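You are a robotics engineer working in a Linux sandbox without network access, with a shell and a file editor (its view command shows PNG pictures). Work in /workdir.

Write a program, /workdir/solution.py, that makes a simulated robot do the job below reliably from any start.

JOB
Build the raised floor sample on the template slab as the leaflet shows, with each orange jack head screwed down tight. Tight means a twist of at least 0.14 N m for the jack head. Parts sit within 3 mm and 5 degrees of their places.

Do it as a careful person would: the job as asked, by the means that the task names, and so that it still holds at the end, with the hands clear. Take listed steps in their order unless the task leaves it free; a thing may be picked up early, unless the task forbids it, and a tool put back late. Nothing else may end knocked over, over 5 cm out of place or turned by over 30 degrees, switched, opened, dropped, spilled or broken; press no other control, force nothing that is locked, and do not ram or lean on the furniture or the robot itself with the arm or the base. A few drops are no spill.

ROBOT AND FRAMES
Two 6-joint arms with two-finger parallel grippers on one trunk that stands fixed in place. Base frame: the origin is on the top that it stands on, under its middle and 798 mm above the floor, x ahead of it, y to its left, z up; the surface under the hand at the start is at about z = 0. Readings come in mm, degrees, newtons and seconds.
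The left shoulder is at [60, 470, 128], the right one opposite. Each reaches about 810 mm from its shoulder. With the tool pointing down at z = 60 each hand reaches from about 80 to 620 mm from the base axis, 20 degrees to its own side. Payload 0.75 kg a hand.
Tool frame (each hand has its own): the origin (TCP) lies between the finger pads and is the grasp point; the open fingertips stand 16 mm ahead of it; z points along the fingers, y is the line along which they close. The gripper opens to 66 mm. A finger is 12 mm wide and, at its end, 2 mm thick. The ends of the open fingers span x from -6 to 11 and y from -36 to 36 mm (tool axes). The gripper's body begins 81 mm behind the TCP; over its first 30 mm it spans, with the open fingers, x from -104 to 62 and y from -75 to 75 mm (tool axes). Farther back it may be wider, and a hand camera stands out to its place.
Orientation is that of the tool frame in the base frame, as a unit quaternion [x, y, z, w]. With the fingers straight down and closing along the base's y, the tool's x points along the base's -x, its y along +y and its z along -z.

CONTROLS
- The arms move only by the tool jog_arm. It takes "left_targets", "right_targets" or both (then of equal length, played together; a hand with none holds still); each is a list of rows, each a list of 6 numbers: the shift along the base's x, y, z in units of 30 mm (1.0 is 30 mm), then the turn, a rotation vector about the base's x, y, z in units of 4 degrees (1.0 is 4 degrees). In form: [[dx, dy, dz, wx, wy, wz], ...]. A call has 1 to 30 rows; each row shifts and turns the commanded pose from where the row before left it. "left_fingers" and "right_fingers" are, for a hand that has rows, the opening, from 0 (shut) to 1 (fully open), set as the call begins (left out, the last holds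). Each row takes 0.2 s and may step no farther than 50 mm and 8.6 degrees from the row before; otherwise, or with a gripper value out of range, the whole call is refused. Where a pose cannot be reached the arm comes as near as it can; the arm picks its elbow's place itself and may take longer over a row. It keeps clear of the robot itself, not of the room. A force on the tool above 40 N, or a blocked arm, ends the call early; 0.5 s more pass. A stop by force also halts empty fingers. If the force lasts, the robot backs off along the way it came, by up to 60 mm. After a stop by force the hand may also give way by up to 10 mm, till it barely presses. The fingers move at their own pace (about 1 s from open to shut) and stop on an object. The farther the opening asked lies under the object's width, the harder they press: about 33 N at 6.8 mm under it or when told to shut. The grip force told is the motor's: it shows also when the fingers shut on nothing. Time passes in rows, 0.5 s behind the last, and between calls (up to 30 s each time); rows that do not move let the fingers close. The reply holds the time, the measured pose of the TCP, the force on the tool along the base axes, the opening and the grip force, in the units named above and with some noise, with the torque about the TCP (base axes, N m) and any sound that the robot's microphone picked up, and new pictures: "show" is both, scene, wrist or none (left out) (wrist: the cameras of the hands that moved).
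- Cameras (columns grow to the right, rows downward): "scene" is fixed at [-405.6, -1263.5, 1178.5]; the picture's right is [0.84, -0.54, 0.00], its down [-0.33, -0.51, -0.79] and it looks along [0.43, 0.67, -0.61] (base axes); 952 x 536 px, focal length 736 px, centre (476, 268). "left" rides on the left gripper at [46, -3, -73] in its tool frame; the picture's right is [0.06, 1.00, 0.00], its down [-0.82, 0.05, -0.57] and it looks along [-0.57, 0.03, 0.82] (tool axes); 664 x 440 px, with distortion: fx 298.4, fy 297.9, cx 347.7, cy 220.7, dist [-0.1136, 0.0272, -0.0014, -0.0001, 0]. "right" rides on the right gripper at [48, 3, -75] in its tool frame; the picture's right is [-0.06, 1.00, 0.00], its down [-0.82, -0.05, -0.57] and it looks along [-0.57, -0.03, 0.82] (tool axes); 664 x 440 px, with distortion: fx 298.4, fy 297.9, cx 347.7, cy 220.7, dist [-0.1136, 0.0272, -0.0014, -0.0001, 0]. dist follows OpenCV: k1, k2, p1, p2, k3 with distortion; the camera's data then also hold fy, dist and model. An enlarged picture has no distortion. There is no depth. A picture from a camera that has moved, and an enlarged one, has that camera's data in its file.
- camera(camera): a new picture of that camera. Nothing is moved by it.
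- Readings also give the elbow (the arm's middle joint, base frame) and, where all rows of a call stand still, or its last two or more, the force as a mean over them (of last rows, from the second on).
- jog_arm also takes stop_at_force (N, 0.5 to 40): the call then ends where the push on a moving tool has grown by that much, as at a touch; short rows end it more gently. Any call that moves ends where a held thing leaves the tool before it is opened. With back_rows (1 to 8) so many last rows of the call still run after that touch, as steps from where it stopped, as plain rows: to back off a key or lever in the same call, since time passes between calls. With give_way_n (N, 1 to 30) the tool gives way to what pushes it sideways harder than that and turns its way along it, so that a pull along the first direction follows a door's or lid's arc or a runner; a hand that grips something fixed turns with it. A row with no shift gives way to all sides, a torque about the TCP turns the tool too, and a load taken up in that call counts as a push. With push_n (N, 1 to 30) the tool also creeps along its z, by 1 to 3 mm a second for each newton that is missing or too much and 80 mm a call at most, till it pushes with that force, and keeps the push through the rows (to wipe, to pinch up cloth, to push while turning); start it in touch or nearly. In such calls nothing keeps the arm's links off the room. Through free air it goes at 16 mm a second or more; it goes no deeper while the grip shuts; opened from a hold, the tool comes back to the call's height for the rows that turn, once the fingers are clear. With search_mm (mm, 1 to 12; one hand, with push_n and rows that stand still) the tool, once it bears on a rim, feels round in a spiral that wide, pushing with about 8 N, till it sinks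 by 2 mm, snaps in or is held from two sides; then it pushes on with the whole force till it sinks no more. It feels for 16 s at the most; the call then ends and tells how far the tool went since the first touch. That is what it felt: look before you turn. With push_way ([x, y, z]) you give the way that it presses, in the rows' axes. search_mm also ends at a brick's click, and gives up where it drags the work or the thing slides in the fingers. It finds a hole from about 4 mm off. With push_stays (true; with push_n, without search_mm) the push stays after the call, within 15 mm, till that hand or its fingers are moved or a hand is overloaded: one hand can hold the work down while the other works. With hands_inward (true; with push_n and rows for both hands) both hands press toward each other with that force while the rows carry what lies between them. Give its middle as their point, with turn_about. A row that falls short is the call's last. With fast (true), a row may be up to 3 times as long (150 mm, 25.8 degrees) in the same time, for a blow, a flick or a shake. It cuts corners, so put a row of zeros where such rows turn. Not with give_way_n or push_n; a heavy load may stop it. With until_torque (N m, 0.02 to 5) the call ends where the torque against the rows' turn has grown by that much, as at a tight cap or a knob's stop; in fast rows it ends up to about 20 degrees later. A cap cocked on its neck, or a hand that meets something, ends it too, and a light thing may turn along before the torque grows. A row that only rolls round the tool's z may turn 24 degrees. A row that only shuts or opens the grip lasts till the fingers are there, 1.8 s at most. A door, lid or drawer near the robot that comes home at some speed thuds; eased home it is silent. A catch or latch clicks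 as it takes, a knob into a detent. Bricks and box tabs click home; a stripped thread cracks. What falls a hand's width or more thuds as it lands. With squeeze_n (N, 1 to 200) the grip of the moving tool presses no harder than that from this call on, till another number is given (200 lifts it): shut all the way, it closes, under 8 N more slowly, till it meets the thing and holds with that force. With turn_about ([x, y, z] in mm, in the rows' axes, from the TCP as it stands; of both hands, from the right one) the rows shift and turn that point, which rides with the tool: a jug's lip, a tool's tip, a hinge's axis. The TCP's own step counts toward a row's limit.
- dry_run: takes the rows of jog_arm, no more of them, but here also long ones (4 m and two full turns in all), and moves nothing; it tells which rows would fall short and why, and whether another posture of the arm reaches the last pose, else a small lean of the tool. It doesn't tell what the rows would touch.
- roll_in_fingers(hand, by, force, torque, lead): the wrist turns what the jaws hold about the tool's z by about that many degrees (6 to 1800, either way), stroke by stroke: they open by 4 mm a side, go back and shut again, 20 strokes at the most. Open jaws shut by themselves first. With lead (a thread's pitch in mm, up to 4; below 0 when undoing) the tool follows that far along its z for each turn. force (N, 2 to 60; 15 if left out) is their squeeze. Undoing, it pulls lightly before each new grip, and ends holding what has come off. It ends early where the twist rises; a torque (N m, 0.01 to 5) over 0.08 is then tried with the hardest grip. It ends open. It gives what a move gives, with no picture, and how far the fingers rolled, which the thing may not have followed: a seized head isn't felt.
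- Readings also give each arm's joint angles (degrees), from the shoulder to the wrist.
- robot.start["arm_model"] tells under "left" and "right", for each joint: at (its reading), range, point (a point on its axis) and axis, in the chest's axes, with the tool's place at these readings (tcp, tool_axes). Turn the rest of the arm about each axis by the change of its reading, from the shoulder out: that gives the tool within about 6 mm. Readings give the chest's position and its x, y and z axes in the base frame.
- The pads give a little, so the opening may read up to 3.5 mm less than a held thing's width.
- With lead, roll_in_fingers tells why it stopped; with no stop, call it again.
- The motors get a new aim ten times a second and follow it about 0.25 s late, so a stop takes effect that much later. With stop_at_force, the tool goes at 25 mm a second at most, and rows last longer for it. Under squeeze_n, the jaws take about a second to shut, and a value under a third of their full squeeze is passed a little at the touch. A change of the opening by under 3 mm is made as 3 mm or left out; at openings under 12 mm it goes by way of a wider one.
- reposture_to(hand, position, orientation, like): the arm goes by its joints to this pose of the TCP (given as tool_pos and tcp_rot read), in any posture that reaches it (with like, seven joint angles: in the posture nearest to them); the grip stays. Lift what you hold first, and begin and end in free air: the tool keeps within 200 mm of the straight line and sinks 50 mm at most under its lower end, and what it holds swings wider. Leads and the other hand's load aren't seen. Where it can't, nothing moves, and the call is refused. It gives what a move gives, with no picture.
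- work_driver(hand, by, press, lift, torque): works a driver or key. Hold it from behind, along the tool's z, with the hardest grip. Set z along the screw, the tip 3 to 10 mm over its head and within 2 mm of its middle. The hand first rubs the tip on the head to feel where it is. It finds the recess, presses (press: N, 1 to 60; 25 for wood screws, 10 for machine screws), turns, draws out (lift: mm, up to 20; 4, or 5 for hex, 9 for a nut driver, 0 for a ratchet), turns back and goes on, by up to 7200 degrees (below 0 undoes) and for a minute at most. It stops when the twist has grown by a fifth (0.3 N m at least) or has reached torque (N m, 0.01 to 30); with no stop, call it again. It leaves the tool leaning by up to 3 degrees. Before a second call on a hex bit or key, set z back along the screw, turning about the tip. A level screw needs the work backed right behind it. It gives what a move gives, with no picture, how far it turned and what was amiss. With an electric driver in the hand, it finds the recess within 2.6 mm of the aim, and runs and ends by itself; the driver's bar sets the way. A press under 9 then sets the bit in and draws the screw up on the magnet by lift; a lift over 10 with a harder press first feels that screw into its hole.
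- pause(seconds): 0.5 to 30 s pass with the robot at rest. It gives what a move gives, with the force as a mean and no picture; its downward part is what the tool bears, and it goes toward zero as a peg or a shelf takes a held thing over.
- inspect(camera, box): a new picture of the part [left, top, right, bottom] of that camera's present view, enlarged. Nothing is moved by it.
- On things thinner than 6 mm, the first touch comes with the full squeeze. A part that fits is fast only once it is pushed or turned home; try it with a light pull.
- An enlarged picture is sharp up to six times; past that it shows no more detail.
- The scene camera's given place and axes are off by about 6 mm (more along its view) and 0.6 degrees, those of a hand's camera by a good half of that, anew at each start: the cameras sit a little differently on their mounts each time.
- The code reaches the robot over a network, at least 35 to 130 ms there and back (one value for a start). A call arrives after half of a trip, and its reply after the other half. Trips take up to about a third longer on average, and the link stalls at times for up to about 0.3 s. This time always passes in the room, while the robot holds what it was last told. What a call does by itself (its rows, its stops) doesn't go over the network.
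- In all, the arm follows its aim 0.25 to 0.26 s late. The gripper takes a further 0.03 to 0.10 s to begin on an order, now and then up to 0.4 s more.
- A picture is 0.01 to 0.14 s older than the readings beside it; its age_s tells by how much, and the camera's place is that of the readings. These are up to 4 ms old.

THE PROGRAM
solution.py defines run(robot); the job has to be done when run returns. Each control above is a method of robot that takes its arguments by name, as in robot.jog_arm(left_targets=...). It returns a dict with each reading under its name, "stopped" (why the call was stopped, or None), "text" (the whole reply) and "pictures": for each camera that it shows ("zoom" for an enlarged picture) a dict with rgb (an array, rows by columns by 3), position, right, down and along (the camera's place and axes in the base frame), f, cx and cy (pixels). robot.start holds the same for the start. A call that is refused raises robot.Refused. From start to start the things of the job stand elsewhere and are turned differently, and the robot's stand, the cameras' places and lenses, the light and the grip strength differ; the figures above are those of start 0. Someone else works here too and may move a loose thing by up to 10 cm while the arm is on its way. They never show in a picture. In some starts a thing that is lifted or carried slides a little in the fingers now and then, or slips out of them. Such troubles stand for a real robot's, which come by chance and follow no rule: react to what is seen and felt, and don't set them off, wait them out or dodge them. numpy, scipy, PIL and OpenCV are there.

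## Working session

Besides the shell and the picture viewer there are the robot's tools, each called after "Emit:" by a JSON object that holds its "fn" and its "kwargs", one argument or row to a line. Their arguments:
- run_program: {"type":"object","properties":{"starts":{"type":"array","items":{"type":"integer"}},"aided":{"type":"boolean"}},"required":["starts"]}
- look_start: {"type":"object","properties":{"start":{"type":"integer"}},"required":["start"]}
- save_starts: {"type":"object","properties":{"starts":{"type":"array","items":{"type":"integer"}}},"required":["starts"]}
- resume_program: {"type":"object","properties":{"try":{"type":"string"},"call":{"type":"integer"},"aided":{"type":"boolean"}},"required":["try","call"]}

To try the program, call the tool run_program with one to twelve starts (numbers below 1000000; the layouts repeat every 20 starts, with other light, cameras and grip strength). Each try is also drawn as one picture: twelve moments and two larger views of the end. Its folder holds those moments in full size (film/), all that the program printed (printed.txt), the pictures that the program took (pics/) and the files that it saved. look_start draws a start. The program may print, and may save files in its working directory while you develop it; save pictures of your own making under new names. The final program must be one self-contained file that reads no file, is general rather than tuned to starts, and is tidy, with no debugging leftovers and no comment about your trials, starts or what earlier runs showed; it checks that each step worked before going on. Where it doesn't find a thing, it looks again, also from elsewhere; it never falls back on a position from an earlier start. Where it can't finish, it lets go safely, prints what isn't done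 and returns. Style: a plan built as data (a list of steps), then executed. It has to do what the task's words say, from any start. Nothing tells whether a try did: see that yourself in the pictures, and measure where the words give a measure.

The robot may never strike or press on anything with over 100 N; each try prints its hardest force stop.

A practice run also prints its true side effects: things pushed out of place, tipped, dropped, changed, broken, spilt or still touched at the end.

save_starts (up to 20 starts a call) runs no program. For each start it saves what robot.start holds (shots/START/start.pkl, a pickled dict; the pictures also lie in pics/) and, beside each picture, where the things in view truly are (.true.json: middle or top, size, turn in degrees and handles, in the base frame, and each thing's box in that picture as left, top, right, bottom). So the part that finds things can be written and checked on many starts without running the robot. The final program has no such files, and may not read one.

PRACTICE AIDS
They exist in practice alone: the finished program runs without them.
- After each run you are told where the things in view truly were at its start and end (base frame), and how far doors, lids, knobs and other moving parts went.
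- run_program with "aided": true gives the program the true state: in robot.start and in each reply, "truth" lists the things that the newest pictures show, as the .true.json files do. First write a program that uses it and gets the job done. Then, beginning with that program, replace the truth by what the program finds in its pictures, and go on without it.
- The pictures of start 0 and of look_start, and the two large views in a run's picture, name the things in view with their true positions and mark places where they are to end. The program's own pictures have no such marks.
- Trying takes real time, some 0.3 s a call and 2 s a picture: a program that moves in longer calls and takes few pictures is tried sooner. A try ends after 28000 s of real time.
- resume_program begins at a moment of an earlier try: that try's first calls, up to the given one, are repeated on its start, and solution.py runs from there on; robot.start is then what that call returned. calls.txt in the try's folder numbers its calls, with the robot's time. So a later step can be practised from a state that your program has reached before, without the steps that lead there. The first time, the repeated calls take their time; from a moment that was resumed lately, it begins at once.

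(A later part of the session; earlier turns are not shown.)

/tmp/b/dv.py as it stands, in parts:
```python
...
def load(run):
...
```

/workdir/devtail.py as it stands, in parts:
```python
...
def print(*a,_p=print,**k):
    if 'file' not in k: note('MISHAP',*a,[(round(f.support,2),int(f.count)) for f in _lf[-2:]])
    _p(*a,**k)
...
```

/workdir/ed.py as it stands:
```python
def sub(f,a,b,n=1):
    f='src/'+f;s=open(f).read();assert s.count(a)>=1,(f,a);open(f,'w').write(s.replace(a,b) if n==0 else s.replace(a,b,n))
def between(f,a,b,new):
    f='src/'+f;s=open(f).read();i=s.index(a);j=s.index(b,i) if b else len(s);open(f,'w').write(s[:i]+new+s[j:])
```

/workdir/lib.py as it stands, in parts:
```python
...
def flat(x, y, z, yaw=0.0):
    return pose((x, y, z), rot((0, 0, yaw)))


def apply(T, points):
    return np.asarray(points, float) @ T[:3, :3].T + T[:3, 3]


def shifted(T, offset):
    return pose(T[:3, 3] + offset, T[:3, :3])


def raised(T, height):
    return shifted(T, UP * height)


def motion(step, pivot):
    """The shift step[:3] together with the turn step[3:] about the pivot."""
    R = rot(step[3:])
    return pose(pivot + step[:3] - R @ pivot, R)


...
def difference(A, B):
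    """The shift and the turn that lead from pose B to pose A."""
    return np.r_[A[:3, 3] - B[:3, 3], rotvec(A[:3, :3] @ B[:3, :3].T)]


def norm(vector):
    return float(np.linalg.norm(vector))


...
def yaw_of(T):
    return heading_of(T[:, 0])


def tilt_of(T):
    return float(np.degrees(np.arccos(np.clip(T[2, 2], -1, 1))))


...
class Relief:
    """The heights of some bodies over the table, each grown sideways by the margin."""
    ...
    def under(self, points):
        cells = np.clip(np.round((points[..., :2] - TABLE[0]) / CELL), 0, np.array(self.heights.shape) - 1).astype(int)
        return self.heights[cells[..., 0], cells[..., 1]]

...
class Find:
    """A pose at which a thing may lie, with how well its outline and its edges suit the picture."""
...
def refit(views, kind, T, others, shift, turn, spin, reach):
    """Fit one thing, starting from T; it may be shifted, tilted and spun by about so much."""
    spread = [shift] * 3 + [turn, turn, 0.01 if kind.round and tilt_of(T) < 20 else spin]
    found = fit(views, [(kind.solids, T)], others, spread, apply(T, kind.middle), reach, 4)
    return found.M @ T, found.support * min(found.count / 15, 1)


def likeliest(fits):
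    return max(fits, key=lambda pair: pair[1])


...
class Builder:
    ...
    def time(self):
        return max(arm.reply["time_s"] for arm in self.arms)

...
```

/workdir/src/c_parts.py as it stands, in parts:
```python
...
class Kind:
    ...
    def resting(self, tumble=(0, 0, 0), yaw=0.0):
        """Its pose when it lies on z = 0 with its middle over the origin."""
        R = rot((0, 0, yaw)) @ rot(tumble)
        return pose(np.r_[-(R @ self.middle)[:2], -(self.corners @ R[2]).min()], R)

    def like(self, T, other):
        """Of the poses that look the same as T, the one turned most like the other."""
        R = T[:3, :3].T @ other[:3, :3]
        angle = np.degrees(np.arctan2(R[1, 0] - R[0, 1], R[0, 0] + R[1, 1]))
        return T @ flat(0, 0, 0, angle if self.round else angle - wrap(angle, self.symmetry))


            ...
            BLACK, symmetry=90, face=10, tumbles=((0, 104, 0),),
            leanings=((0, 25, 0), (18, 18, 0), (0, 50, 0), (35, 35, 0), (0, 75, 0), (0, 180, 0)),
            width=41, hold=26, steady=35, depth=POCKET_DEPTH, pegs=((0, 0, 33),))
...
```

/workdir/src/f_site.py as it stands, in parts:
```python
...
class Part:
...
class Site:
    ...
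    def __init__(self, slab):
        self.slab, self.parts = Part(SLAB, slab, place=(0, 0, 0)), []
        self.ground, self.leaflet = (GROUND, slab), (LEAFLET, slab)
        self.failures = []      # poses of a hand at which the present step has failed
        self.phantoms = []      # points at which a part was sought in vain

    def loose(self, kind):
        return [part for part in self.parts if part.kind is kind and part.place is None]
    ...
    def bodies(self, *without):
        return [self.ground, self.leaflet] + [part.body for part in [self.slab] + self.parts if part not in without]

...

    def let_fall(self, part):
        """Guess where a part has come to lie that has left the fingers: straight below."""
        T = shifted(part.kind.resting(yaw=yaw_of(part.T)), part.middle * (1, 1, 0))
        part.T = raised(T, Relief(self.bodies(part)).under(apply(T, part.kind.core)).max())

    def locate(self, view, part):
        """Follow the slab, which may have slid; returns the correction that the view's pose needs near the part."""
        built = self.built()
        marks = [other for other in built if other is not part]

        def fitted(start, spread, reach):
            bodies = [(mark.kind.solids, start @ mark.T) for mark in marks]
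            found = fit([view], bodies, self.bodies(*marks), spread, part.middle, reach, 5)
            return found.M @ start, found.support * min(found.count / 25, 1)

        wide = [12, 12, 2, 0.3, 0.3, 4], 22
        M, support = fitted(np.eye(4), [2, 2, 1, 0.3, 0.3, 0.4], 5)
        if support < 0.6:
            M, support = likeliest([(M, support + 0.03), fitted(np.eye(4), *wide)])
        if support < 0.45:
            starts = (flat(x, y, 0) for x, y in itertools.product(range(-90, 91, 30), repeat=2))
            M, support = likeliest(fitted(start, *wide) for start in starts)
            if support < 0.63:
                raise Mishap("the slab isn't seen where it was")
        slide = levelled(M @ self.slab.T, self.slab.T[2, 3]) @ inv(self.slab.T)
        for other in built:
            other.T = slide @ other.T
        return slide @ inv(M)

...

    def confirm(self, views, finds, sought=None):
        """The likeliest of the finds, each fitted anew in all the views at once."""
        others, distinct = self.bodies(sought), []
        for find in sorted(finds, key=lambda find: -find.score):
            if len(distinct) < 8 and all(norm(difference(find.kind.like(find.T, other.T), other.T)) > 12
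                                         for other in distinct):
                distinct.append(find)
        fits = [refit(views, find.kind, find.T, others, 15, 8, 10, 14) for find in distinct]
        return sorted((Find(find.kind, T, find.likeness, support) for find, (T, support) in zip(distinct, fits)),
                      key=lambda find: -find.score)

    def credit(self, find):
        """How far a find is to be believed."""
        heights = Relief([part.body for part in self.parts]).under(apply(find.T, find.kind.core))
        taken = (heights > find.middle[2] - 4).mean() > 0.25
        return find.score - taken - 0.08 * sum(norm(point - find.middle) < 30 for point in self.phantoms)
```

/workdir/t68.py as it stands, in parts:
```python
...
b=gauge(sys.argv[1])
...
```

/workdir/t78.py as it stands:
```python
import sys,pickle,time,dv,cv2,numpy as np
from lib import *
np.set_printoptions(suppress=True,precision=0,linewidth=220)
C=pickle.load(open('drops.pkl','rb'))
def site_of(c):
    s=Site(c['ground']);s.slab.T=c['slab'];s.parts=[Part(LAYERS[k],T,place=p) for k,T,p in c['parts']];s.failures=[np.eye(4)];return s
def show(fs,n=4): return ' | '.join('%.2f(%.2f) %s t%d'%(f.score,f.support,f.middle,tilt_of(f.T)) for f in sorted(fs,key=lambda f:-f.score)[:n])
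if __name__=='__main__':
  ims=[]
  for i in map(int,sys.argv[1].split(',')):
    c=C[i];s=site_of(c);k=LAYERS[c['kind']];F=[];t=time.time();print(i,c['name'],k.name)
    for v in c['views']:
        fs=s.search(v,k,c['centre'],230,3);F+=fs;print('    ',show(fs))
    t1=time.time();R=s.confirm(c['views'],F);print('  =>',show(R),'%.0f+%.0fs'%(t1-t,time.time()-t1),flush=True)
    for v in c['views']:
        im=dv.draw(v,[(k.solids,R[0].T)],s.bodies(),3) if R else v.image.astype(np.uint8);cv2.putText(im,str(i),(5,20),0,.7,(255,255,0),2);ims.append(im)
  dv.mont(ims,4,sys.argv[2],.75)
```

View /workdir/v_c.png

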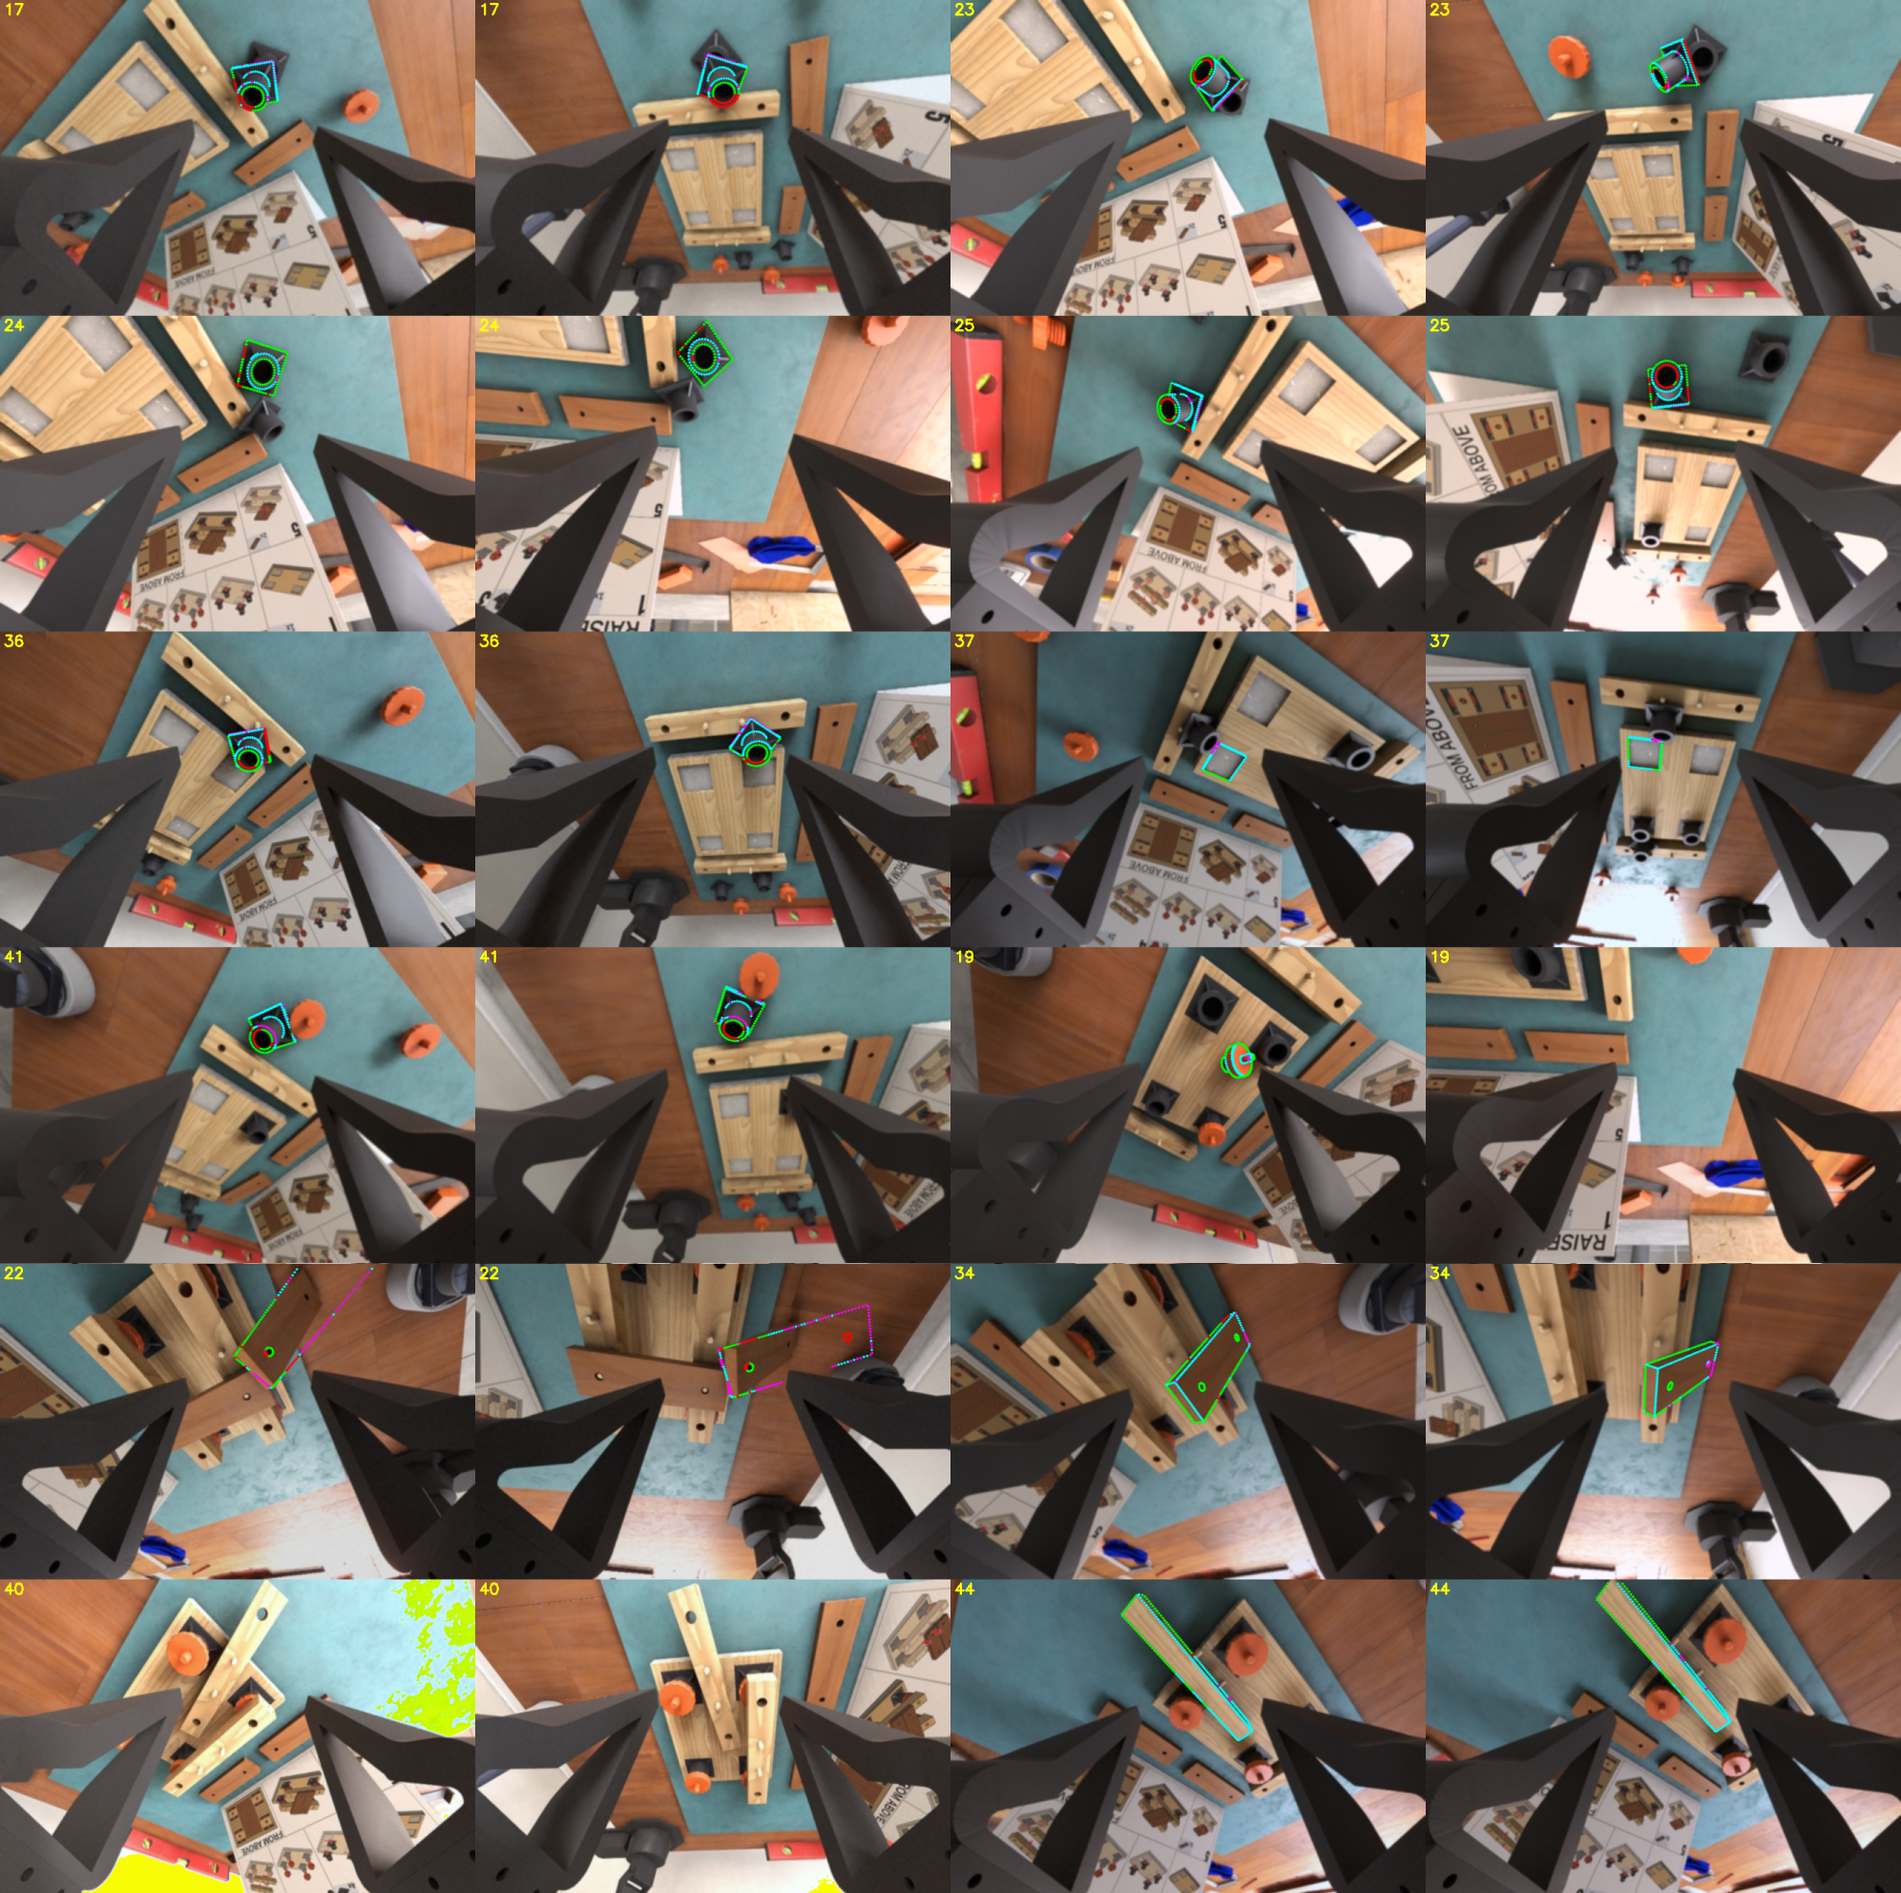

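```bash
cd /workdir && python3 - <<'EOF'
from ed import *
sub('c_parts.py',', (0, 75, 0), (0, 180, 0)),',', (0, 75, 0)),')
between('f_site.py','    def confirm(','    def credit(','''    def pin_down(self, views, kind, guesses, sought=None):
        """The pose that suits all the views best, and its support: the guesses are fitted, shaken and fitted again."""
        others, floor, chance = self.bodies(sought), Relief([self.ground, self.slab.body]), self.chance

        def fitted(T):
            T, support = refit(views, kind, T, others, 15, 8, 10, 14)
            core = apply(T, kind.core)
            return T, support - (core[:, 2] < floor.under(core)).mean() - 0.03 * (tilt_of(T) > 30)

        def shaken(T):
            shift, turn = chance.normal(size=(2, 3)) * chance.choice([0.3, 1], (2, 1))
            pivot = apply(T, kind.middle + (chance.choice(kind.corners) - kind.middle) * chance.random())
            return motion(np.r_[T[:3, :3] @ (shift * (8 + 35 * kind.long, 8, 8)), 22 * turn], pivot) @ T

        fits = [fitted(T) for T in guesses]
        for keep in (8, 6, 4, 3, 2, 2, 1, 1):
            best = []
            for T, support in sorted(fits, key=lambda pair: -pair[1]):
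                if len(best) < keep and all(norm(difference(kind.like(T, B), B)) > 10 for B, _ in best):
                    best.append((T, support))
            fits = best + [fitted(shaken(T)) for T, _ in best for _ in range(24 // keep)]
        return likeliest(fits)

''')
sub('f_site.py','''        self.phantoms = []      # points at which a part was sought in vain
''','''        self.phantoms = []      # points at which a part was sought in vain
        self.chance = np.random.default_rng(0)
''')
between('f_site.py','    def let_fall(','    def locate(','''    def fallen(self, part, spread=0.0, count=1):
        """Poses in which a part may have come to lie that has fallen straight down, give or take the spread."""
        relief, kind = Relief(self.bodies(part)), part.kind
        poses = [shifted(kind.resting(yaw=yaw_of(part.T) + 0.7 * spin), part.middle * (1, 1, 0) + (x, y, 0))
                 for x, y, spin in self.chance.normal(0, spread, (count, 3))]
        return [raised(T, relief.under(apply(T, kind.core)).max()) for T in poses]

''')
EOF
./build.sh; python3 - <<'EOF'
s=open('/workdir/t78.py').read()
s=s.replace("t1=time.time();R=s.confirm(c['views'],F);print('  =>',show(R),","t1=time.time();ph=Part(k,flat(*c['centre'],c.get('yaw',0)));T,sup=s.pin_down(c['views'],k,[f.T for f in F]+s.fallen(ph,40,40));R=[Find(k,T,sup,sup)];print('  =>',show(R),")
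s=s.replace("C=pickle.load(open('drops.pkl','rb'))","C=pickle.load(open('drops.pkl','rb'));C[40]['yaw']=-41;C[44]['yaw']=49").replace("print('    ',show(fs))","print('    ',show(fs,2))")
open('/workdir/t78.py','w').write(s)
EOF
export OMP_NUM_THREADS=1; python3 t78.py 17,23,24,25,36,37,41,19 v_a.png > o1.txt & python3 t78.py 4,16,22,34,40,44,18 v_b.png > o2.txt; wait; cat o1.txt o2.txt | grep -v "^     "; python3 -c "
import cv2,numpy as np
a=cv2.imread('v_a.png');b=cv2.imread('v_b.png');cv2.imwrite('v_c.png',np.vstack([a,b[330:990]]))"
```

```text
17 019/102@75 jack foot
  => 0.51(0.51) [388. 235.  30.] t1 5+6s
23 019/110@75 jack foot
  => 0.64(0.64) [513. 237.  29.] t0 5+6s
24 019/110@135 jack foot
  => 0.73(0.73) [449. 210.  28.] t0 5+6s
25 019/110@221 jack foot
  => 0.48(0.53) [ 410. -302.   38.] t31 6+7s
36 019/113@92 jack foot
  => 0.60(0.60) [397.  25.  56.] t5 5+7s
37 019/113@823 jack foot
  => 0.45(0.50) [ 372. -288.   47.] t49 7+8s
41 019/117@99 jack foot
  => 0.64(0.64) [309. 133.  42.] t27 7+8s
19 019/103@385 jack head
  => 0.71(0.76) [365.  28.  62.] t54 1+8s
4 018/73@660 floorboard
  => 0.69(0.69) [401. -72. 129.] t17 20+19s
16 019/100@926 floorboard
  => 0.86(0.86) [397.  12.  82.] t24 15+16s
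22 019/105@776 floorboard
  => 0.85(0.85) [377.  35.  77.] t13 15+15s
34 019/112@812 floorboard
  => 0.65(0.70) [248. -63.  87.] t57 16+15s
40 019/114@728 batten
  => 0.81(0.81) [359.  68.  56.] t0 14+10s
44 019/118@808 batten
  => 0.72(0.77) [ 370. -151.   69.] t90 12+10s
18 019/103@324 jack head
  => 0.67(0.72) [  39. -320.   32.] t55 0+6s
```

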